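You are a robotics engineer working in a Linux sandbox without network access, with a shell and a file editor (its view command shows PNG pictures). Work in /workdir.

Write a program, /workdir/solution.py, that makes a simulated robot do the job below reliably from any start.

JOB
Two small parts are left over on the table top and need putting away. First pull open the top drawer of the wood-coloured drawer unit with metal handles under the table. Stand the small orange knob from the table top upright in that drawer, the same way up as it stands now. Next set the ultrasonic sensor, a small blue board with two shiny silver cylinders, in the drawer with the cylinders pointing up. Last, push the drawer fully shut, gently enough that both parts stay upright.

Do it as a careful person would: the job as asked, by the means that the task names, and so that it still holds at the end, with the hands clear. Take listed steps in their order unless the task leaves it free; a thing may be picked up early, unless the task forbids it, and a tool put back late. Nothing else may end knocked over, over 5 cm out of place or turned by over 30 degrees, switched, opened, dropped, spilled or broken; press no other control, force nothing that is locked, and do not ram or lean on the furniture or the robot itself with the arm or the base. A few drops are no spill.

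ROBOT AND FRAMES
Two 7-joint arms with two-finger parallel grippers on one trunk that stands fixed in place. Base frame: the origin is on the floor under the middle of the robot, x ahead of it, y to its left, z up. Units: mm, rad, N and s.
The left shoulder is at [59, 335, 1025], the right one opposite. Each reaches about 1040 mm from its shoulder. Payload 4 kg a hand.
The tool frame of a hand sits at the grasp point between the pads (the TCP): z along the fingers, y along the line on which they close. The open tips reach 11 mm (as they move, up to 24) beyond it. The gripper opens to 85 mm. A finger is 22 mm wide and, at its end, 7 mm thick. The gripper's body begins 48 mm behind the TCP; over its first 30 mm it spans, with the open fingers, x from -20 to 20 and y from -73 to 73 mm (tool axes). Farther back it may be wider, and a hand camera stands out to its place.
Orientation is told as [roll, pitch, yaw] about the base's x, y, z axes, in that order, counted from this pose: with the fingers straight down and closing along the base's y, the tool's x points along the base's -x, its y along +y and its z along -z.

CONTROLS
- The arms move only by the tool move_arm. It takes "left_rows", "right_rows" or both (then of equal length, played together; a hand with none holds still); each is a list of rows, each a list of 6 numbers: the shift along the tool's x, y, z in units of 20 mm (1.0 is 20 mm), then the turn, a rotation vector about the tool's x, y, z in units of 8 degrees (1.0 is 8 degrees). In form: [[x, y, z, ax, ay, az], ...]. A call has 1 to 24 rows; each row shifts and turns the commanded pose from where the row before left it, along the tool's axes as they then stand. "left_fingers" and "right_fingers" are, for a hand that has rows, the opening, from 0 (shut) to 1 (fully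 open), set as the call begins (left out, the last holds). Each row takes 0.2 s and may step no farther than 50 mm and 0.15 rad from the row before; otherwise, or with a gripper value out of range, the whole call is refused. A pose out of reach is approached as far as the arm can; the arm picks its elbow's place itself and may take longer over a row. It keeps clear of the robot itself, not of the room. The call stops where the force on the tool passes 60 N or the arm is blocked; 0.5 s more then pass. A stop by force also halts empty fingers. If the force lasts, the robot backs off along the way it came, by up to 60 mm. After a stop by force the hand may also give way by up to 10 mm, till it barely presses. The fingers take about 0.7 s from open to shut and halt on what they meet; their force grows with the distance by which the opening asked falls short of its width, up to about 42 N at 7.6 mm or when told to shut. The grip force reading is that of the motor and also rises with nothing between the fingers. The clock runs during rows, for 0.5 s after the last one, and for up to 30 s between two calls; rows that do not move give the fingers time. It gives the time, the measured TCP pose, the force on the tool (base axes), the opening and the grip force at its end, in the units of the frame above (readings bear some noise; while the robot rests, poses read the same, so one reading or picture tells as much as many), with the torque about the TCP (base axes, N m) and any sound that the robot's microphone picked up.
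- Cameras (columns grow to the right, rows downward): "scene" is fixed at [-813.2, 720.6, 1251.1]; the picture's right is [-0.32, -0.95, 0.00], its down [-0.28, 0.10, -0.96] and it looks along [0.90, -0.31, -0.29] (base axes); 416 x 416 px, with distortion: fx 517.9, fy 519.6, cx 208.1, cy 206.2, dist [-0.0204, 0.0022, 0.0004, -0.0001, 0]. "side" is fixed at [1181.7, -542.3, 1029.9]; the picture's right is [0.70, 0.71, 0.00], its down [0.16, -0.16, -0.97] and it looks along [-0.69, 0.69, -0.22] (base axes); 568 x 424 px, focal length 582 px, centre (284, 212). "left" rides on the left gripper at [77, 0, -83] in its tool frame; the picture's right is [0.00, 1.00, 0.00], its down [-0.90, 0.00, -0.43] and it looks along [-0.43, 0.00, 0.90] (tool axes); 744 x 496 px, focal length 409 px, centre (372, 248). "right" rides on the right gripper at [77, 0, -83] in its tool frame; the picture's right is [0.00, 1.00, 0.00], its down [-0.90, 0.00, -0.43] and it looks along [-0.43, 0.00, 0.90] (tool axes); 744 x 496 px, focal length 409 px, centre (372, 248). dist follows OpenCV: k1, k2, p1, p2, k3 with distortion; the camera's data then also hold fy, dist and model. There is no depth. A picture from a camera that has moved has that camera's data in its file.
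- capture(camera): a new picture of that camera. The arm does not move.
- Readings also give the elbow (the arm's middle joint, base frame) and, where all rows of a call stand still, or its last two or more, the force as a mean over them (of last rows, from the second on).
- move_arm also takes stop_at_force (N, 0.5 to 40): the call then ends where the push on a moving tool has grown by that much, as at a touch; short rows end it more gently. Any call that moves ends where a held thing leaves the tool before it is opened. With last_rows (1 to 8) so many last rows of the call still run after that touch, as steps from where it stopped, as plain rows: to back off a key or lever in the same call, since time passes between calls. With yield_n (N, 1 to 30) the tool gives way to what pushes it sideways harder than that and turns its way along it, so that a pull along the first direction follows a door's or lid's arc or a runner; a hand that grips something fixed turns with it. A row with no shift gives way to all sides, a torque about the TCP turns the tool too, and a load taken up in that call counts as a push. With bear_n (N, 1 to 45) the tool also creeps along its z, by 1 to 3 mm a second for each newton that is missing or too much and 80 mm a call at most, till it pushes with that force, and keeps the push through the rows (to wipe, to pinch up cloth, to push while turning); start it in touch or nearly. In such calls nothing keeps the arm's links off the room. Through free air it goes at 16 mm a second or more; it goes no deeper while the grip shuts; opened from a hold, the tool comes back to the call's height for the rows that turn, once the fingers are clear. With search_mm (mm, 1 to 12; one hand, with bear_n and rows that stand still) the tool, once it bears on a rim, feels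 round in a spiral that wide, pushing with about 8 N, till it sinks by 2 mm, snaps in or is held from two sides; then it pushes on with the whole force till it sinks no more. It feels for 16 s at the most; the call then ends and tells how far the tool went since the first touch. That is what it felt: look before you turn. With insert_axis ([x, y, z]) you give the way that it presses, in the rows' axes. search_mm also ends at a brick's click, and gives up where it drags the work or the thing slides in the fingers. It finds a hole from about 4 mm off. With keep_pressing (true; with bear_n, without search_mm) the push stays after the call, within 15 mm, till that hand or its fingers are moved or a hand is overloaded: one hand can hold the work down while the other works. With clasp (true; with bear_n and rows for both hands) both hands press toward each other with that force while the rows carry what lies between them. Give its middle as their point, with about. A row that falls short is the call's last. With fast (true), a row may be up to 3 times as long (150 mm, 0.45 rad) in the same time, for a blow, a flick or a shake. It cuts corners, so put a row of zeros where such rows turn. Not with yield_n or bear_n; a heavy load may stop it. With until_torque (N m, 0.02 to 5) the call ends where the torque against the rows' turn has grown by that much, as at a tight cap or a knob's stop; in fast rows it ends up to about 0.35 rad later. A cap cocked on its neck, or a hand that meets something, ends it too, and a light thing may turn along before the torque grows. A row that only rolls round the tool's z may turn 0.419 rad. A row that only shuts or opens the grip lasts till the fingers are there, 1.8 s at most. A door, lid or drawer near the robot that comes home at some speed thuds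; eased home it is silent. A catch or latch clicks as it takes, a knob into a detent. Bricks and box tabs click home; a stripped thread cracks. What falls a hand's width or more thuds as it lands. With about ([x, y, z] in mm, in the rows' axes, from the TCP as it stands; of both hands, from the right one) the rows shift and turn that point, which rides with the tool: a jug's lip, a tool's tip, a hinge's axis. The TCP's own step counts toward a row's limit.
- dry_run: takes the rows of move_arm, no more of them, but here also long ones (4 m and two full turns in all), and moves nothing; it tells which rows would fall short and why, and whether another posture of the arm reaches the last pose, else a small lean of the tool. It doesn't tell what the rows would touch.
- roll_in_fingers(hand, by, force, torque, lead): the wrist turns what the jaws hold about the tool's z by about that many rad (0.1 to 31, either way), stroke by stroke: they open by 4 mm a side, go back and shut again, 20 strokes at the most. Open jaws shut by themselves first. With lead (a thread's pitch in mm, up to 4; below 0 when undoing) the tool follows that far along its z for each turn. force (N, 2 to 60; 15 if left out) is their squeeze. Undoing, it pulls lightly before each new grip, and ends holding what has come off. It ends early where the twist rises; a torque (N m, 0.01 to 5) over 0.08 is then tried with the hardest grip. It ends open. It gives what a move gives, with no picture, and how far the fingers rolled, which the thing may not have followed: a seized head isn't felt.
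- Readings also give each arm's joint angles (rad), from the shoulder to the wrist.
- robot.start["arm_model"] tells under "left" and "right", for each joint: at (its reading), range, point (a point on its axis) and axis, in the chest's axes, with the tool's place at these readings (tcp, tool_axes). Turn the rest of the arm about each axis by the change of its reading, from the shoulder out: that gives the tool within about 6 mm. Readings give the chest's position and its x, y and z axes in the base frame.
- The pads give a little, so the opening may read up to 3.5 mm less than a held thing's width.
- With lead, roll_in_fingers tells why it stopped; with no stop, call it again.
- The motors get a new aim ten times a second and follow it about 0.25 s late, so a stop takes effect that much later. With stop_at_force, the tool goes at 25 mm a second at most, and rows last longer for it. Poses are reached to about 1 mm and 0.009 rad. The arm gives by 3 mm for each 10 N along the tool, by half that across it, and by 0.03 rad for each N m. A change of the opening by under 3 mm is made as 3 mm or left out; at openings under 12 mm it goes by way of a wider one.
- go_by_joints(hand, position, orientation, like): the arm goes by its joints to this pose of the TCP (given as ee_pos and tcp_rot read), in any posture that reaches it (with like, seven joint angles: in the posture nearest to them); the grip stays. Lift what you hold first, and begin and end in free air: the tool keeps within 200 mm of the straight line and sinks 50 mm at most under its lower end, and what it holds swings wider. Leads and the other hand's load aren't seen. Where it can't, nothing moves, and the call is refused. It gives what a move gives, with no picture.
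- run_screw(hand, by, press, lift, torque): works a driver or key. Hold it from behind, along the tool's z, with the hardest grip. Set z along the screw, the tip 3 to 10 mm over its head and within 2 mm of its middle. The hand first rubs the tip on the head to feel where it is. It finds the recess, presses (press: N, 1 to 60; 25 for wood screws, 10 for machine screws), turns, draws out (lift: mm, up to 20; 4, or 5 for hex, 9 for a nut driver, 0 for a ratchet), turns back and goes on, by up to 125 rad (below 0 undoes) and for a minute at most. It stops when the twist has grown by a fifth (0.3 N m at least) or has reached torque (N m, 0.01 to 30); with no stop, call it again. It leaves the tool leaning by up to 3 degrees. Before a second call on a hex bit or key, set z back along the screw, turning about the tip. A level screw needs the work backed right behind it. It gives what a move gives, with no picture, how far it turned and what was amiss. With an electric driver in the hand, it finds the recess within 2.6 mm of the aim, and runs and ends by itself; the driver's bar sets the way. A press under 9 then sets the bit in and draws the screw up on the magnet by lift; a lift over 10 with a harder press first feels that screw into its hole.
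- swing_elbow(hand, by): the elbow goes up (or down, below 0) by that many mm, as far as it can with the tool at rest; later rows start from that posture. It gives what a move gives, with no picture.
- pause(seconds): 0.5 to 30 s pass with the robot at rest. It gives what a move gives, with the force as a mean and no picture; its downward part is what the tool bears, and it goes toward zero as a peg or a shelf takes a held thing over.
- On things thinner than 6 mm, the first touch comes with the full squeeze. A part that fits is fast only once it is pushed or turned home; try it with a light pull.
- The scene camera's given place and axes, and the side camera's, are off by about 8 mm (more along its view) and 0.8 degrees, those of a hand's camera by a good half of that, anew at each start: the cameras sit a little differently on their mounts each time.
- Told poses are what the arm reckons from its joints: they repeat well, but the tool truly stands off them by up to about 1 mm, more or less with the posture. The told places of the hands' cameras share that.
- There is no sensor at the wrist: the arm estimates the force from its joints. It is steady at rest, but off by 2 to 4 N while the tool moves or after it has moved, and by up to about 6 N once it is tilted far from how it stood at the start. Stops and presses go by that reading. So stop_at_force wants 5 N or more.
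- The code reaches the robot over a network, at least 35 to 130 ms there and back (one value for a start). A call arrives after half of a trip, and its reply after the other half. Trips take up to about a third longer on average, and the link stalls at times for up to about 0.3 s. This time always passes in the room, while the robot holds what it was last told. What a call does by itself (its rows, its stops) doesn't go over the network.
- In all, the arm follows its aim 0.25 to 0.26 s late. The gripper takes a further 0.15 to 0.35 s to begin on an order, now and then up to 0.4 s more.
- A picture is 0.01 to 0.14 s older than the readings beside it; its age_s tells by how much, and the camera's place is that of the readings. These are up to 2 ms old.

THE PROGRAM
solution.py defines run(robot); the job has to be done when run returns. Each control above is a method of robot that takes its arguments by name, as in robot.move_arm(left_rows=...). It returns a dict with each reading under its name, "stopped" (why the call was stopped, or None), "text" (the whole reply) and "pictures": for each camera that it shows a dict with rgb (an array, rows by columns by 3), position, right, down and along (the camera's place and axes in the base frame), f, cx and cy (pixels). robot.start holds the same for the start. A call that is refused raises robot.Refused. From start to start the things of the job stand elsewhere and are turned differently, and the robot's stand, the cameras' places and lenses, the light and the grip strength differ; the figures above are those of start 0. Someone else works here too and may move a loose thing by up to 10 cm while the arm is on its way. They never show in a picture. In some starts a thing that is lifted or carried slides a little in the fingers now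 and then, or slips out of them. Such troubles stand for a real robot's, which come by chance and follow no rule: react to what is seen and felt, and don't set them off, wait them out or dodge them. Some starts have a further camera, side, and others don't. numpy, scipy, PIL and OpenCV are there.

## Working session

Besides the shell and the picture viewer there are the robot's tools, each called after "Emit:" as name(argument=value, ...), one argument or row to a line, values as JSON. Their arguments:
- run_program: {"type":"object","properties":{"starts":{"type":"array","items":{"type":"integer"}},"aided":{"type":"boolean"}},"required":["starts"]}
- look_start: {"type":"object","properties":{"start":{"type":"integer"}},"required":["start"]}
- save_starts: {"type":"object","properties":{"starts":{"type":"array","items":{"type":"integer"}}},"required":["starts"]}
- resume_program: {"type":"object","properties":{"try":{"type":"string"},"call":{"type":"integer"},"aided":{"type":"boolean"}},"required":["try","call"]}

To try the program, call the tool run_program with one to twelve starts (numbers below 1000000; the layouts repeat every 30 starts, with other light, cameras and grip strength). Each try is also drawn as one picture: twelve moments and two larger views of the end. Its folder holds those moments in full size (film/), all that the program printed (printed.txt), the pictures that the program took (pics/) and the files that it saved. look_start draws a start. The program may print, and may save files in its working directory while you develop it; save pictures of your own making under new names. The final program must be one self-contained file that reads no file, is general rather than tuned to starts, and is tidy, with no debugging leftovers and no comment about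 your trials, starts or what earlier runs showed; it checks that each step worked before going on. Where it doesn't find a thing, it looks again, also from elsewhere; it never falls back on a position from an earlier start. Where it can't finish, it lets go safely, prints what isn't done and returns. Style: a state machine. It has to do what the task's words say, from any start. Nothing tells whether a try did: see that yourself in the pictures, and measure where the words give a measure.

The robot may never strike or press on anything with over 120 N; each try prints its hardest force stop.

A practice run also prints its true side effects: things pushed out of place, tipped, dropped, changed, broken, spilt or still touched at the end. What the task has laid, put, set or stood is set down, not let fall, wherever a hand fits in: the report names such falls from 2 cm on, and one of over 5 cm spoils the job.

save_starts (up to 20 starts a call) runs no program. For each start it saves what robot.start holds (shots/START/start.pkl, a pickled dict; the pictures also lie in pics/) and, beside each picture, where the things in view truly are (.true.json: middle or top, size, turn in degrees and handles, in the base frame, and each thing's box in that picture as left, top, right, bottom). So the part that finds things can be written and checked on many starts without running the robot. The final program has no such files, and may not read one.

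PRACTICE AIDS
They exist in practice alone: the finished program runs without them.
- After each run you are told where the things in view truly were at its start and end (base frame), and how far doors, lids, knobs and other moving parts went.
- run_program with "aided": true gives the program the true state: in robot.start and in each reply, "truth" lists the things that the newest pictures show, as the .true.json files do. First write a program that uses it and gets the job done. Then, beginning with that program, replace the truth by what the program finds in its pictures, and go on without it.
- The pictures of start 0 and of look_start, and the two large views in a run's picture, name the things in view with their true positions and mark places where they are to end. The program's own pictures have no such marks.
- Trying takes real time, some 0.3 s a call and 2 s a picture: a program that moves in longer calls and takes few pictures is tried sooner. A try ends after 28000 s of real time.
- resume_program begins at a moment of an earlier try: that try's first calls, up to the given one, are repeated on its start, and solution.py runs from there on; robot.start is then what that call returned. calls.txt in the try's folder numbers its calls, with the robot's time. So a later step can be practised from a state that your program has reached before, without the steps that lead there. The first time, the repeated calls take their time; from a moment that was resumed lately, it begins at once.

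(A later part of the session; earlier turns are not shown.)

```bash
cd /workdir/dev && cat p0_head.py p2_motion.py; cat spy.py
```

```text
"""Put the orange knob and the ultrasonic sensor away in the top drawer, and shut it.

Lengths are in mm and angles in rad, in the robot's base frame unless stated.
"""
from dataclasses import dataclass, replace
from functools import cached_property
from itertools import combinations, cycle, product

import cv2
import numpy as np
from scipy.optimize import least_squares
from scipy.spatial import ConvexHull
from scipy.spatial.transform import Rotation

HANDS = ("left", "right")
OTHER = {"left": "right", "right": "left"}
UP = np.array([0.0, 0.0, 1.0])
FINGERS_DOWN = np.diag([-1.0, 1.0, -1.0])
FULL_OPENING = 85.0
HALF_PAD = 11.0
FINGER_THICKNESS = 7.0
CAMERA_AT = np.array([77.0, 0.0, -83.0])
CAMERA_LOOKS = np.array([-0.43, 0.0, 0.903])


class Trouble(Exception):
    """A step did not work; the message says what was found."""


# ---------------------------------------------------------------- geometry

def unit(v):
    return v / np.linalg.norm(v, axis=-1, keepdims=True)


def wrap(angle):
    return (angle + np.pi) % (2 * np.pi) - np.pi


def heading(azimuth):
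    return np.array([np.cos(azimuth), np.sin(azimuth), 0.0])


def azimuth_of(v):
    return float(np.arctan2(v[1], v[0]))


def turn_z(a):
    c, s, o = np.cos(a), np.sin(a), np.zeros_like(a)
    return np.stack([c, -s, o, s, c, o, o, o, o + 1], -1).reshape(np.shape(a) + (3, 3))


def turn_y(a):
    c, s, o = np.cos(a), np.sin(a), np.zeros_like(a)
    return np.stack([c, o, s, o, o + 1, o, -s, o, c], -1).reshape(np.shape(a) + (3, 3))


def tool_axes(azimuth, lean, roll=0.0):
    """Fingers leaning from straight down toward the azimuth; at roll 0 the camera is on top."""
    return turn_z(azimuth) @ turn_y(-lean) @ np.diag([1.0, -1.0, -1.0]) @ turn_z(roll)


def tip_reach(opening):
    """How far the finger tips reach beyond the TCP at this opening."""
    return np.sqrt(57.0 ** 2 - (opening / 2 - 5) ** 2) - 32.5


# ---------------------------------------------------------------- furniture

def box_distance(points, boxes):
    """The distance from each point to the nearest box; negative inside."""
    low, high = np.array(boxes, float).transpose(1, 2, 0)
    outside = np.array([np.maximum(low[axis] - points[..., axis, None], points[..., axis, None] - high[axis])
                        for axis in range(3)])
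    return (np.sqrt((np.maximum(outside, 0) ** 2).sum(0)) + np.minimum(outside.max(0), 0)).min(-1)


@dataclass
class Table:
    top: float
    inward: np.ndarray      # level unit vector from the front edge into the table
    edge: float             # the front edge is where point @ inward equals this

    THICKNESS = 36.0
    FRAME = 135.0           # how far down the frame under the top reaches
    HEADROOM = 35.0         # for the things that lie on it

    @cached_property
    def left(self):
        return np.cross(UP, self.inward)

    @cached_property
    def axes(self):
        return np.column_stack([self.inward, self.left, UP])

    @property
    def azimuth(self):
        return azimuth_of(self.inward)

    @property
    def ahead(self):
        """How far along the edge the place straight ahead of the robot is."""
        return self.edge / self.inward[0] * self.left[0]

    def point(self, depth, along, height=0.0):
        return self.axes @ [self.edge + depth, along, self.top + height]

    def depth(self, points):
        return points @ self.inward - self.edge

    def hides(self, eye, point):
        """Whether the top or the frame under it is in the line of sight to a point."""
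        line = eye + (point - eye) * np.linspace(0, 0.9, 40)[:, None]
        return box_distance(line @ self.axes, self.boxes()[:2]).min() < -3

    def boxes(self, headroom=0.0):
        """The top, the frame under it and the tall things at the back, in the table's axes."""
        e, t = self.edge, self.top
        return [([e, -3000, t - 40], [3000, 3000, t + headroom]),
                ([e + 65, -3000, t - self.FRAME], [3000, 3000, t]),
                ([e + 125, -3000, 0], [3000, 3000, t]),
                ([e + 420, -3000, t], [3000, 3000, t + 200])]


@dataclass
class Drawer:
    """The drawer's parts are laid out from the middle of its handle, in the table's axes."""
    table: Table
    shut: np.ndarray
    pulled: float = 0.0

    FLOOR = -26.0
    BAR_RADIUS = 6.0
    BAR_LENGTH = 170.0
    INSIDE_FRONT = 70.0
    INSIDE_HALF_WIDTH = 163.0

    @property
    def handle(self):
        return self.shut - self.table.inward * self.pulled

    def point(self, behind, aside, above=0.0):
        return self.handle + self.table.axes @ [behind, aside, self.FLOOR + above]

    def local(self, points):
        return (points - self.handle) @ self.table.axes

    def covers(self, points, margin=0.0):
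        """Whether these points lie over the drawer's floor."""
        at = self.local(points)
        return ((at[..., 0] > self.INSIDE_FRONT + margin)
                & (np.abs(at[..., 1]) < self.INSIDE_HALF_WIDTH - margin))

    def hides(self, eye, foot):
        """Whether a wall is in the line of sight to a small thing that lies at this place on the floor."""
        line = foot + unit(eye - foot) * np.arange(0.0, 200.0, 5.0)[:, None]
        gaps = box_distance(line @ self.table.axes, self.boxes()[1:5])
        return self.covers(foot) and gaps.min() < min(10, gaps[0] - 1)

    def boxes(self):
        """The handle, the front, the three walls in reach and the floor, in the table's axes."""
        w = self.INSIDE_HALF_WIDTH
        parts = [([-6, -90, -6], [36, 90, 6]),
                 ([36, -200, -60], [54, 200, 58]),
                 ([54, -w, -60], [self.INSIDE_FRONT, w, 33]),
                 ([54, w, -60], [600, w + 14, 33]),
                 ([54, -w - 14, -60], [600, -w, 33]),
                 ([54, -w, -60], [600, w, self.FLOOR])]
        return list(self.handle @ self.table.axes + parts)


class Room:
    """What is known of the furniture, for keeping the arms clear of it."""

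    TRUNK = [([-120, -470, 680], [160, 470, 740]), ([-90, -90, 0], [90, 90, 740]),
             ([-90, -60, 740], [40, 60, 1300])]

    def __init__(self):
        self.table = None
        self.drawer = None

    def clearance(self, centres, radii, headroom=0.0):
        """The smallest gap between the furniture and a set of balls (last but one axis)."""
        gap = box_distance(centres, self.TRUNK)
        if self.table:
            boxes = self.table.boxes(headroom) + (self.drawer.boxes() if self.drawer else [])
            gap = np.minimum(gap, box_distance(centres @ self.table.axes, boxes))
        return (gap - radii).min(-1)

    def in_drawer(self, foot):
        return foot[2] < self.table.top - 50

    def hides(self, eye, aim):
        by_table = self.table and self.table.hides(eye, aim + 40 * UP)
        return bool(by_table or (self.drawer and self.drawer.hides(eye, aim)))

    def catches(self, points):
        """Whether the table or the open drawer lies under these points."""
        return (self.table.depth(points) > 15) | self.drawer.covers(points, 55)


# ---------------------------------------------------------------- arms

# Balls (x, y, z, radius in the tool frame) round the hand behind its fingers.
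HAND_BALLS = np.array([
    [0, 0, -65, 28], [0, 48, -75, 22], [0, -48, -75, 22], [0, 0, -100, 42], [0, 0, -135, 44],
    [82, 0, -93, 26], [-44, 0, -98, 26], [58, 24, -152, 26], [58, -24, -152, 26],
    [0, 0, -185, 44], [0, 0, -245, 46]], float)


def finger_balls(opening):
    y, tip = opening / 2, tip_reach(opening)
    return np.array([[0, side * (y + out), tip - back, radius] for side in (-1, 1)
                     for out, back, radius in ((3, 8, 12), (7, 35, 15), (17, 62, 20))])


class Kinematics:
    """One arm as a shoulder, an elbow and a wrist, with the swing of the elbow left free."""

    SWINGS = np.radians(np.arange(-80.0, 81.0, 5.0))
    COMFORT = np.array([0.5, 0.4, 1.3, 0.25, 1.3, 0.5, 1.0])

    def __init__(self, start, hand):
        model = start["arm_model"][hand]
        chest, origin = np.array(start["chest axes"]).T, np.array(start["chest position"])
        points = np.array(model["point"]) @ chest.T + origin
        axes = np.array(model["axis"]) @ chest.T
        upper, fore = points[3] - points[1], points[5] - points[3]
        tool = chest @ model["tcp"] + origin - points[5]
        self.low, self.high = np.array(model["range"]).T
        self.shoulder = np.array([points[0, 0], points[0, 1], points[1, 2]])
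        self.lengths = np.linalg.norm([upper, fore, tool], axis=1)
        self.signs = np.sign([axes[0, 2], 1, axes[2] @ upper, 1, axes[4] @ fore, 1, axes[6] @ tool])

    def forward(self, joints):
        """Elbow, wrist, TCP and tool axes for any array of postures."""
        a = np.moveaxis(np.asarray(joints) * self.signs, -1, 0)
        axes = turn_z(a[0]) @ turn_y(a[1])
        elbow = self.shoulder + axes[..., 2] * self.lengths[0]
        axes = axes @ turn_z(a[2]) @ turn_y(a[3])
        wrist = elbow + axes[..., 2] * self.lengths[1]
        axes = axes @ turn_z(a[4]) @ turn_y(a[5]) @ turn_z(a[6] + np.pi)
        return elbow, wrist, wrist + axes[..., 2] * self.lengths[2], axes

    def stretch(self, position, axes):
        """The wrist's distance from the shoulder as a share of the most there can be."""
        wrist = position - axes[:, 2] * self.lengths[2]
        return np.linalg.norm(wrist - self.shoulder) / self.lengths[:2].sum()

    def postures(self, position, axes):
        """The postures for a pose, by wrist bend and elbow swing, and how awkward each is."""
        upper, fore, tool = self.lengths
        line = position - axes[:, 2] * tool - self.shoulder
        span = np.clip(np.linalg.norm(line), upper - fore + 1, upper + fore - 1)
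        along = unit(line)
        above = unit(UP - along * along[2])
        spread = np.arccos((upper ** 2 + span ** 2 - fore ** 2) / (2 * upper * span))
        arm = along * np.cos(spread) + np.sin(spread) * (
            np.outer(np.cos(self.SWINGS), above) + np.outer(np.sin(self.SWINGS), np.cross(above, along)))
        a1, a2 = np.arctan2(arm[:, 1], arm[:, 0]), np.arccos(arm[:, 2])
        frame = turn_z(a1) @ turn_y(a2)
        forearm = np.einsum("nji,nj->ni", frame, unit(along * span - arm * upper))
        a3, a4 = np.arctan2(forearm[:, 1], forearm[:, 0]), np.arccos(forearm[:, 2])
        rest = (frame @ turn_z(a3) @ turn_y(a4)).transpose(0, 2, 1) @ axes @ turn_z(np.pi)
        a5 = np.arctan2(rest[:, 1, 2], rest[:, 0, 2])
        a6 = np.arccos(np.clip(rest[:, 2, 2], -1, 1))
        a7 = np.arctan2(rest[:, 2, 1], -rest[:, 2, 0])
        joints = self.signs * np.concatenate([
            np.column_stack([a1, a2, a3, a4, a5, a6, a7]),
            np.column_stack([a1, a2, a3, a4, wrap(a5 + np.pi), -a6, wrap(a7 + np.pi)])])
        spare = np.minimum(joints - self.low, self.high - joints)
        cost = 4 * (np.maximum(self.COMFORT - spare, 0) ** 2).sum(1) + 0.4 * np.tile(self.SWINGS, 2) ** 2
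        cost += 0.15 * joints[:, 4] ** 2 + 25 * np.maximum(0.1 - spare.min(1), 0)
        cost[spare.min(1) < 0.04] = np.inf
        if self.stretch(position, axes) > 0.98:
            cost[:] = np.inf
        return joints, cost

    def balls(self, joints, opening):
        """Centres and radii of balls that cover the arm in these postures."""
        elbow, wrist, tcp, axes = self.forward(joints)
        hand = np.vstack([finger_balls(opening), HAND_BALLS])
        links = [a + (b - a) * share for a, b in ((self.shoulder, elbow), (elbow, wrist))
                 for share in (0.25, 0.5, 0.75, 1.0)]
        centres = np.concatenate([tcp[..., None, :] + hand[:, :3] @ np.swapaxes(axes, -1, -2),
                                  np.stack(links, -2)], -2)
        return centres, np.concatenate([hand[:, 3], [55, 55, 60, 70, 55, 48, 45, 50]])


class Arms:
    """Moves the two arms and keeps their latest readings."""

    def __init__(self, robot, room):
        self.robot, self.room = robot, room
        self.reading = robot.start
        self.model = {hand: Kinematics(robot.start, hand) for hand in HANDS}
        self.random = np.random.default_rng(0)
        self.barred = {hand: [] for hand in HANDS}      # postures that the arm could not be brought to

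    def position(self, hand):
        return np.array(self.reading[hand + "_ee_pos"], float)

    def axes(self, hand):
        return Rotation.from_euler("xyz", self.reading[hand + "_tcp_rot"]).as_matrix() @ FINGERS_DOWN

    def joints(self, hand):
        return np.array(self.reading[hand + "_joint angles"], float)

    def opening(self, hand):
        return float(self.reading[hand + "_opening"])

    def play(self, hand, rows, **options):
        """Runs rows of any number; returns why they were stopped, or None."""
        rows = np.asarray(rows, float).tolist()
        for first in range(0, len(rows), 24):
            self.reading = self.robot.move_arm(**{hand + "_rows": rows[first:first + 24]}, **options)
            if self.reading["stopped"]:
                return self.reading["stopped"]
        return None

    def grip(self, hand, opening):
        """Sets the fingers; returns the opening that they reach."""
        self.play(hand, np.zeros((4, 6)), **{hand + "_fingers": min(opening / FULL_OPENING, 1.0)})
        return self.opening(hand)

    def rows_to(self, hand, position, axes, step):
        begin = self.axes(hand)
        shift = position - self.position(hand)
        turn = np.zeros(3) if axes is None else Rotation.from_matrix(begin.T @ axes).as_rotvec()
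        count = int(max(np.linalg.norm(shift) / step, np.linalg.norm(turn) / 0.08)) + 1
        frames = begin @ Rotation.from_rotvec(np.outer(np.arange(count) / count, turn)).as_matrix()
        return np.hstack([shift @ frames / 20, np.tile(turn / np.radians(8), (count, 1))]) / count

    def slide(self, hand, position, axes=None, step=15.0):
        """Moves the tool on a straight line, so many mm to a row."""
        stopped = self.play(hand, self.rows_to(hand, position, axes, step))
        if stopped or np.linalg.norm(self.position(hand) - position) > 8:
            raise Trouble(stopped or f"the {hand} hand fell short of its aim")

    def feel(self, hand, position, axes=None, step=2.0, force=6.0):
        """Moves the tool slowly on a straight line; tells whether it was stopped on the way."""
        return bool(self.play(hand, self.rows_to(hand, position, axes, step), stop_at_force=force))

    def clearance(self, hand, joints, headroom=0.0):
        """How far this arm, in these postures, stays from the furniture and the rest of the robot."""
        other = OTHER[hand]
        centres, radii = self.model[hand].balls(joints, self.opening(hand))
        others, other_radii = self.model[other].balls(self.joints(other), self.opening(other))
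        gap = self.room.clearance(centres, radii, headroom)
        for centre, radius in zip(others[9:], other_radii[9:]):
            apart = np.linalg.norm(centres - centre, axis=-1) - radii - radius
            gap = np.minimum(gap, apart.min(-1) - 20)
        for model, below in product(self.model.values(), (0, 100, 200)):
            apart = np.linalg.norm(centres - model.shoulder + below * UP, axis=-1) - radii - 80
            gap = np.minimum(gap, apart[..., :-8].min(-1))
        return gap

    def sequence(self, hand, poses):
        """The best postures for poses that follow on one another, and how awkward they are."""
        joints, costs = map(np.array, zip(*(self.model[hand].postures(*pose) for pose in poses)))
        steps = np.abs(np.diff(joints, axis=0)).max(-1, initial=0)
        cost = costs.max(0) + (np.maximum(steps - 0.5, 0) ** 2).sum(0)
        for barred in self.barred[hand]:
            cost[np.abs(joints[0] - barred).max(1) < 0.25] += 5
        best = np.argmin(cost + 0.01 * np.abs(joints[0] - self.joints(hand)).sum(1))
        return joints[:, best], cost[best]

    def posture(self, hand, poses):
        path, cost = self.sequence(hand, poses)
        return path[0], cost

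    def faults(self, hand, paths, ends, carrying):
        """For each path, how much too near it comes to things, and how much worse it treats a load.

        The ends of the whole way may be tight. A load is to stay low, level and over furniture.
        """
        headroom = 0.0 if carrying else Table.HEADROOM
        wanted = self.clearance(hand, ends, headroom) - 2 + 40 * np.abs(paths[..., None, :] - ends).max(-1)
        near = np.maximum(np.minimum(wanted.min(-1), 40) - self.clearance(hand, paths, headroom), 0).max(-1)
        if not carrying:
            return near, np.zeros_like(near)
        _, _, tcp, axes = self.model[hand].forward(paths)
        ceiling = self.model[hand].forward(ends)[2][:, 2].max() + 15
        return near, (40 * (~self.room.catches(tcp)).mean(-1) + 0.1 * np.maximum(tcp[..., 2].max(-1) - ceiling, 0)
                      + 20 * np.maximum(np.abs(axes[..., 2, 1]).max(-1) - 0.25, 0))

    def detour(self, hand, begin, goal, ends, carrying):
        """The best posture to pass between two others, by a random search."""
        model, best = self.model[hand], (np.inf, (begin + goal) / 2)
        count = 12 + int(8 * np.abs(goal - begin).max())
        for spread in (0.12, 0.25, 0.12, 0.5, 0.12, 0.06):
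            vias = best[1] + spread * self.random.normal(size=(120, 7))
            vias = np.clip(vias, model.low + 0.1, model.high - 0.1)
            paths = np.concatenate([np.linspace(begin, vias, count, axis=1),
                                    np.linspace(vias, goal, count, axis=1)], 1)
            cost = sum(self.faults(hand, paths, ends, carrying))
            cost += 2 * self.faults(hand, vias[:, None], ends, carrying)[0]
            cost += 3 * np.linalg.norm(vias - (begin + goal) / 2, axis=1)
            if cost.min() < best[0]:
                best = (cost.min(), vias[cost.argmin()])
        return best[1]

    def route(self, hand, goal, carrying):
        """Postures that lead clear of everything to the goal, or None."""
        way = [self.joints(hand), goal]
        ends = np.array(way)
        while True:
            near, rough = self.faults(hand, np.linspace(way[:-1], way[1:], 80, axis=1), ends, carrying)
            if near.max() < 4 and (len(way) > 2 or not rough.any()):
                return way[1:]
            if len(way) == 6:
                return way[1:] if near.max() < 15 else None
            leg = near.argmax()
            way.insert(leg + 1, self.detour(hand, way[leg], way[leg + 1], ends, carrying))

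    def swing(self, hand, goal, pose=None, splits=3):
        """Goes by the joints to a posture; a way that is too bowed for one move is halved."""
        model, begin = self.model[hand], self.joints(hand)
        shares = np.linspace(0, 1, 12)[:, None]
        way = model.forward(begin + (goal - begin) * shares)[2]
        bow = np.linalg.norm(way - way[0] - (way[-1] - way[0]) * shares, axis=1).max()
        sag = way[[0, -1], 2].min() - way[:, 2].min()
        if (bow < 160 and sag < 35) or not splits:
            position, axes = pose or model.forward(goal)[2:]
            angles = Rotation.from_matrix(axes @ FINGERS_DOWN).as_euler("xyz")
            try:
                self.reading = self.robot.go_by_joints(
                    hand=hand, position=position.tolist(), orientation=angles.tolist(), like=goal.tolist())
            except self.robot.Refused:
                if not splits:
                    raise
            else:
                if self.reading["stopped"]:
                    raise Trouble(self.reading["stopped"])
                return
        self.swing(hand, (begin + goal) / 2, None, splits - 1)
        self.swing(hand, goal, pose, splits - 1)

    def travel(self, hand, position, axes, then=(), carrying=False):
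        """Goes through free air to a pose, in a posture that also suits the poses that follow."""
        goal, cost = self.posture(hand, [(position, axes), *then])
        if not np.isfinite(cost):
            raise Trouble(f"a pose is out of reach of the {hand} arm")
        route = self.route(hand, goal, carrying) or self.route(hand, goal, carrying)
        if route is None and not carrying:
            for joints in self.route(hand, self.posture(hand, [self.rest(hand)])[0], False) or []:
                self.swing(hand, joints)
            route = self.route(hand, goal, False)
        if route is None:
            self.barred[hand].append(goal)
            raise Trouble(f"no clear way for the {hand} arm")
        try:
            for joints in route:
                self.swing(hand, joints, (position, axes) if joints is goal else None)
        except self.robot.Refused:
            self.barred[hand].append(goal)
            raise

    def viewpoint(self, hand, aim, azimuth, lean, roll, distance):
        """(cost, pose) to point the camera at a place as nearly in the way asked as can be."""
        best = (np.inf, None)
        for turn, tilt, scale in product((0, -0.3, 0.3, -0.6, 0.6), (0, -0.15, 0.15, -0.3, 0.3, -0.5, 0.5),
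                                         (1, 0.85, 1.15, 0.7)):
            cost = 3 * turn ** 2 + 8 * tilt ** 2 + 6 * (scale - 1) ** 2
            if cost < best[0]:
                axes = tool_axes(azimuth + turn, lean + tilt, roll)
                eye = aim - axes @ CAMERA_LOOKS * distance * scale
                pose = (eye - axes @ CAMERA_AT, axes)
                joints, awkward = self.posture(hand, [pose])
                cost += awkward + 3 * self.room.hides(eye, aim)
                if cost < best[0] and self.room.clearance(
                        *self.model[hand].balls(joints, FULL_OPENING), Table.HEADROOM / 2) > 40:
                    best = (cost, pose)
        return best

    def rest(self, hand):
        """A pose out of the way, high on the arm's own side."""
        shoulder = self.model[hand].shoulder
        azimuth = 0.7 * np.sign(shoulder[1])
        return shoulder + 400 * heading(azimuth) + 20 * UP, tool_axes(azimuth, 0.2)

    def park(self, hand):
        if np.linalg.norm(self.rest(hand)[0] - self.position(hand)) > 20:
            self.travel(hand, *self.rest(hand))


# ---- dev logging
import builtins,pickle,time,traceback
def log(*a): builtins.print(*a,file=open('log.txt','a'))
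def print(*a): log('!!',*a); builtins.print(*[str(x)[:110] for x in a])
class Spy:
    def __init__(s,r):
        s.r=r; s.start=r.start; s.Refused=r.Refused; s.last=r.start; s.n=0; s.truth=None
    def __getattr__(s,n):
        def f(**k):
            try: o=getattr(s.r,n)(**k)
            except s.Refused as e: log('   REFUSED',n,str(e)[:100],k.get('position'),k.get('like')); raise
            s.last=o; s.n+=1; s.truth=o.get('truth',s.truth)
            if n in('move_arm','go_by_joints'):
                h=k.get('hand') or ('left' if 'left_rows' in k else 'right')
                log('  ',s.n,n[:2],h[0],o['time_s'],o[h+'_ee_pos'],'F',o[h+'_force'],'op',o[h+'_opening'],o[h+'_grip_force'],'q',np.round(o[h+'_joint angles'],2).tolist(),'dq',round(float(np.abs(np.array(k['like'])-o[h+'_joint angles']).max()),2) if 'like' in k else '',(o['stopped'] or '')[:90],o.get('heard') or '')
            return o
        return f
STATES='find_table measure_table find_handle open_drawer shut_drawer check_drawer find_part plan_part approach_part drag_part take_part carry_part set_part_down check_parts recover give_up finish'.split()
class Dev(Job):
    cnt=0; tag=''
    def picture(s,hand,shots=None):
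        p=super().picture(hand,shots)
        if not shots:
            pickle.dump(dict(pic=dict(s.robot.last['pictures'][hand]),hand=hand,tag=s.tag,truth=s.robot.last.get('truth'),pos=s.arms.position(hand),axes=s.arms.axes(hand),op=s.arms.opening(hand),mount=s.mounts[hand].copy(),table=s.table and (s.table.top,s.table.inward,s.table.edge)),open(f'c{s.cnt:02d}_{s.tag}.pkl','wb')); log('   pic',s.cnt); s.cnt+=1
        return p
    def spot(s,part,picture,centre,reach,tipped=False):
        r=super().spot(part,picture,centre,reach,tipped); log('   spot',part.name,np.round(centre),r and (r.foot.round(1).tolist(),round(r.score,2),round(float(np.degrees(r.azimuth))),'side' if r.on_side else 'upright' if r.upright else 'down',round(float(np.degrees(r.tilt))))); return r
    def take_handle(s,*a):
        try: super().take_handle(*a)
        finally: k=s.stroke; log('   stroke',k and (k.hand,round(k.begin),k.end,round(k.roll),k.skew,k.standoff))
    def top_handle(s,*a):
        r=super().top_handle(*a); log('   bar',None if r is None else r.round(1)); return r
def traced(name):
    def f(s):
        s.tag=name; g=s.grasp if name=='approach_part' else s.drag[0] if name=='drag_part' else s.place; t=time.process_time()
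        log('STATE',name,(g.hand,g.foot.round().tolist(),round(float(np.degrees(g.azimuth))),round(float(np.degrees(g.lean))),round(float(g.width)),'gap',round(float(g.gap(s.room))),getattr(g,'roll','')) if name in('approach_part','set_part_down','drag_part') else (s.drawer.pulled,s.drawer.shut.round(1)) if name in('open_drawer','shut_drawer') else (round(s.table.top,1),round(float(np.degrees(s.table.azimuth)),2),round(s.table.edge,1),s.hands) if name=='find_handle' else '')
        try: return getattr(Job,name)(s)
        finally: log('   cpu',round(time.process_time()-t,1))
    f.__name__=name; return f
for n in STATES: setattr(Dev,n,traced(n))
def run(robot):
    try: Dev(Spy(robot)).run()
    except Exception: log(traceback.format_exc()); raise
```

```bash
cd /workdir/dev && cat p3_plan.py
```

```text
# ---------------------------------------------------------------- plans

PITCH = np.radians(70.0)        # turns a part far enough to settle on its next face
DETOUR = 20.0                   # the cost of setting a part down on the table on its way
LOW_LEAN = np.radians(45.0)     # beyond it the hand's body comes down to the things on the table


@dataclass
class Stroke:
    """How a hand moves the drawer; it stands straighter the farther the handle is out from under the table."""
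    hand: str
    drawer: Drawer
    begin: float
    end: float
    roll: float
    skew: float
    standoff: float     # how far from the handle the hand arrives and leaves

    FLAT_RUN = 100.0
    LENGTHS = (340.0, 320.0, 300.0, 280.0, 260.0)

    def pose(self, pulled, back=0.0):
        table = self.drawer.table
        outmost = max(self.begin, self.end, self.LENGTHS[-1])
        lean = np.interp(pulled, [self.FLAT_RUN, outmost], np.radians([55, 27]))
        axes = tool_axes(table.azimuth, lean, self.roll) @ turn_y(self.skew)
        return self.drawer.shut - table.inward * pulled - axes[:, 2] * back, axes

    def poses(self):
        """From the hand's arrival to its retreat."""
        along = [self.pose(pulled) for pulled in np.linspace(self.begin, self.end, 5)]
        return [self.pose(self.begin, self.standoff), *along, self.pose(self.end, self.standoff)]


def plan_stroke(arms, drawer, hands, ends):
    """The hand and hold that suit the arms best for moving the drawer to one of these ends, the first if may be."""
    best = (np.inf, None)
    for hand, roll, skew, end, standoff in product(hands, (np.pi / 2, -np.pi / 2), (0, 0.3, 0.55), ends, (70, 50)):
        stroke = Stroke(hand, drawer, drawer.pulled, end, roll, -skew, standoff)
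        cost = 0.025 * (ends[0] - end) + 1.5 * skew + 0.1 * (70 - standoff)
        if cost >= best[0]:
            continue
        path, awkward = arms.sequence(hand, stroke.poses())
        centres, radii = arms.model[hand].balls(path, 20)
        gap = (box_distance(centres, Room.TRUNK) - radii).min()
        cost += awkward + 0.15 * max(35 - gap, 0)
        if cost < best[0] and gap > 10:
            best = (cost, stroke)
    if best[1] is None:
        raise Trouble("neither hand can work the drawer")
    return best[1]


@dataclass
class Grasp:
    """A hand's hold on a part that stands on a level surface, the finger tips just clear of it."""
    hand: str
    foot: np.ndarray
    azimuth: float
    lean: float
    width: float
    opening: float

    TIP_GAP = 3.0

    def pose(self, up=0.0, back=0.0):
        axes, low_side = tool_axes(self.azimuth, self.lean), -np.copysign(HALF_PAD, self.lean)
        corner = (self.foot + (self.TIP_GAP + up) * UP
                  + heading(self.azimuth) * low_side * np.cos(2 * self.lean))
        return corner - axes @ [low_side, 0.0, tip_reach(self.width) + back], axes

    def touch_down(self):
        """How far below its pose the hand is when the open fingers meet the surface."""
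        return self.TIP_GAP + (tip_reach(self.width) - tip_reach(self.opening)) * np.cos(self.lean)

    def footprint(self):
        """Points of the surface that the fingers cover on their way in."""
        aside = np.linspace(self.width / 2 + 7, self.opening / 2 + 12, 6)
        return grid(self.foot, heading(self.azimuth), heading(self.azimuth + np.pi / 2),
                    np.arange(-26.0, 15.0, 4.0), np.concatenate([aside, -aside]))

    def gap(self, room):
        """How far the hand stays from the furniture on its way in, the surface left out."""
        position, axes = self.pose()
        balls = np.vstack([finger_balls(self.opening) - [0, 0, 0, 4], HAND_BALLS])
        centres = position - np.outer([0, 40, 80, 130], axes[:, 2])[:, None] + balls[:, :3] @ axes.T
        centres[:, :6, 2] = np.maximum(centres[:, :6, 2], self.foot[2] + balls[:6, 3] + 31)
        return room.clearance(centres, balls[:, 3]).min()

    def cost(self, arms):
        """How tight and awkward this hold is; infinite if it cannot be taken."""
        gap = self.gap(arms.room)
        if gap < 5:
            return np.inf
        path, awkward = arms.sequence(self.hand, [self.pose(back=110), self.pose()])
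        centres, radii = arms.model[self.hand].balls(path, self.opening)
        if arms.room.clearance(centres[:, -8:], radii[-8:]).min() < 10:
            return np.inf
        stretch = arms.model[self.hand].stretch(*self.pose())
        return awkward + 0.1 * max(35 - gap, 0) + 30 * max(stretch - 0.95, 0)


@dataclass
class Drag(Grasp):
    """The shut fingers on top of a part, to draw it away from where it cannot be taken."""
    height: float
    roll: float

    def pose(self, up=0.0, back=0.0):
        axes = tool_axes(self.azimuth, self.lean, self.roll)
        low_edge = np.clip(-8 * axes[2, :2], -1, 1) * [HALF_PAD, FINGER_THICKNESS]
        return self.foot + (self.height + up) * UP - axes @ [*low_edge, tip_reach(0) + back], axes


def cheapest(options, further_cost):
    """The best of some (cost, option) pairs once a further, slow cost is added, with its whole cost."""
    best = (np.inf, None)
    for cost, option in sorted(options, key=lambda pair: pair[0]):
        if cost >= best[0]:
            break
        cost += further_cost(option)
        if cost < best[0]:
            best = (cost, option)
    return best


def repetition(grasp, failed):
    """The cost of coming at a part in much the same way as before, when that did not work."""
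    return sum(4 * np.cos((grasp.azimuth - other.azimuth) / 2) ** 20 for other in failed
               if np.linalg.norm(other.foot - grasp.foot) < 15)


def holds(part, shoulder):
    """Ways to take a part as it lies: (azimuth, width, cost, pitches that turn it toward upright).

    The sensor is held more surely by its ends than across. A tipped part may also be taken askew;
    the closing fingers then draw it straight.
    """
    seen = part.seen
    ahead, back = ((), ()) if seen.upright else ((PITCH,), (-PITCH,)) if seen.on_side else ((PITCH, -PITCH),) * 2
    if part.depth is None and not seen.on_side:
        around = azimuth_of(seen.foot - shoulder) + np.radians(np.arange(-180, 180, 20))
        return [(azimuth, part.width, 0.0, ahead) for azimuth in around]
    ways = [(seen.azimuth, part.width, 0.0, ahead), (seen.azimuth + np.pi, part.width, 0.0, back)]
    across = part.depth if seen.upright else np.ptp(part.extent(seen.tilt), axis=0)[0]
    for turn, skew in product((np.pi / 2, -np.pi / 2), np.radians([0] if seen.upright else range(-60, 61, 20))):
        width = across * np.cos(skew) + min(part.width, 2 * HALF_PAD + across) * abs(np.sin(skew))
        ways.append((seen.azimuth + turn + skew, width, 1.5 + 7 * seen.upright + 5 * abs(skew), ()))
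    return ways


def plan_place(arms, grasp, spots, facing=None):
    """Where among the (cost, foot) spots a part held like this is best set down, and at what cost.

    A part that is still to be righted has its top toward facing, counted from the hand's azimuth;
    it is put where the hand can come at it from that side.
    """
    shoulder = arms.model[grasp.hand].shoulder
    most = 60 if grasp.lean > 0 and facing is None else 180
    options = [(cost + 0.2 * abs(turn), replace(grasp, foot=foot, azimuth=azimuth_of(foot - shoulder) + turn))
               for cost, foot in spots for turn in np.radians(np.arange(-most, most + 1, 20))]

    def further_cost(place):
        cost = place.cost(arms)
        if facing is not None and np.isfinite(cost):
            cost += replace(place, azimuth=place.azimuth + facing + np.pi, lean=np.radians(40)).cost(arms)
        return cost

    return cheapest(options, further_cost)


def plan_move(arms, part, patch, hands, spots, failed):
    """The best grasp for a part and the place to take it to, or None. A tipped part is turned on the way."""
    seen, options, places = part.seen, [], {}
    upright = seen.upright
    for hand in hands:
        shoulder = arms.model[hand].shoulder
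        for (azimuth, width, cost, pitches), spare, shift in product(
                holds(part, shoulder), (22.0, 12.0), (0,) if upright else (0, -6, 6)):
            pins = 8 * bool(part.depth and width != part.width)
            grasp = Grasp(hand, seen.foot + shift * heading(azimuth), azimuth, 0.0, width, width + spare + pins)
            cost += (22 - spare) / 10 + abs(shift) / 3 + 12 * patch.clutter(grasp.footprint())
            cost += 0.2 * abs(wrap(azimuth - azimuth_of(seen.foot - shoulder)))
            cost += repetition(grasp, failed)
            for lean, pitch in product(np.radians(np.arange(-35, 56, 5)), (0.0, *pitches)):
                if pitch == 0 and lean > 0:
                    effort = 3 * abs(lean - np.radians(25)) + (50 * max(lean - LOW_LEAN, 0) if upright else 6)
                elif pitch != 0 and shift == 0 and -0.62 < lean + pitch < 0.97:
                    effort = 0.0
                else:
                    continue
                options.append((cost + effort, (replace(grasp, lean=lean), pitch)))

    def place_for(grasp, pitch):
        """A sensor that is held across is first moved on the table, to where it can be taken by its ends."""
        width = grasp.width if upright or pitch else part.width
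        choice, quarters = spots, None
        if width == part.depth and not arms.room.in_drawer(seen.foot):
            choice = [(cost + (DETOUR if arms.room.in_drawer(foot) else -DETOUR), foot) for cost, foot in spots]
            quarters = 1
        elif not upright and not pitch:
            round_on_top = part.depth is None and not seen.on_side
            quarters = 2 if round_on_top else round((seen.azimuth - grasp.azimuth) / (np.pi / 2)) % 4
        key = (grasp.hand, round(grasp.lean + pitch, 2), width, quarters)
        if key not in places:
            held = replace(grasp, lean=grasp.lean + pitch, width=width, opening=width + 22)
            places[key] = plan_place(arms, held, choice, quarters and quarters * np.pi / 2)
        return places[key]

    def further_cost(option):
        cost = option[0].cost(arms)
        return cost + place_for(*option)[0] if np.isfinite(cost) else cost

    best = cheapest(options, further_cost)[1]
    return best and (best[0], place_for(*best)[1])


def plan_drag(arms, part, hands, spots, failed):
    """The best way to draw a part toward a spot in the drawer, as the places that it passes, or None."""
    seen, drawer = part.seen, arms.room.drawer
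    goal = min(spots, key=lambda spot: spot[0] + 0.01 * np.linalg.norm(spot[1] - seen.foot))[1]
    height, options = np.ptp(part.extent(seen.tilt), axis=0)[2], []
    inboard = -np.sign(drawer.local(seen.foot)[1]) * drawer.table.left
    for hand, turn, lean, roll, aside, behind in product(
            hands, np.radians(range(-90, 91, 30)), np.radians(range(0, 71, 10)), (0, np.pi / 2, -np.pi / 2),
            (0, 4, 8), (0, 5)):
        foot = seen.foot + aside * inboard + behind * drawer.table.inward
        drag = Drag(hand, foot, drawer.table.azimuth + turn, lean, 0.0, 0.0, height, roll)
        options.append((2 * lean + 0.3 * abs(turn) + (aside + behind) / 4 + repetition(drag, failed), drag))

    def way_of(drag):
        """In two legs along the walls; first along the part's own axis, so that a round one does not roll."""
        first = max(drawer.table.axes.T[:2], key=lambda axis: abs(axis @ heading(seen.azimuth)))
        corner = drag.foot + first * ((goal - drag.foot) @ first)
        return [drag, replace(drag, foot=corner), replace(drag, foot=goal)]

    drag = cheapest(options, lambda drag: max(place.cost(arms) for place in way_of(drag)))[1]
    return drag and way_of(drag)
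```

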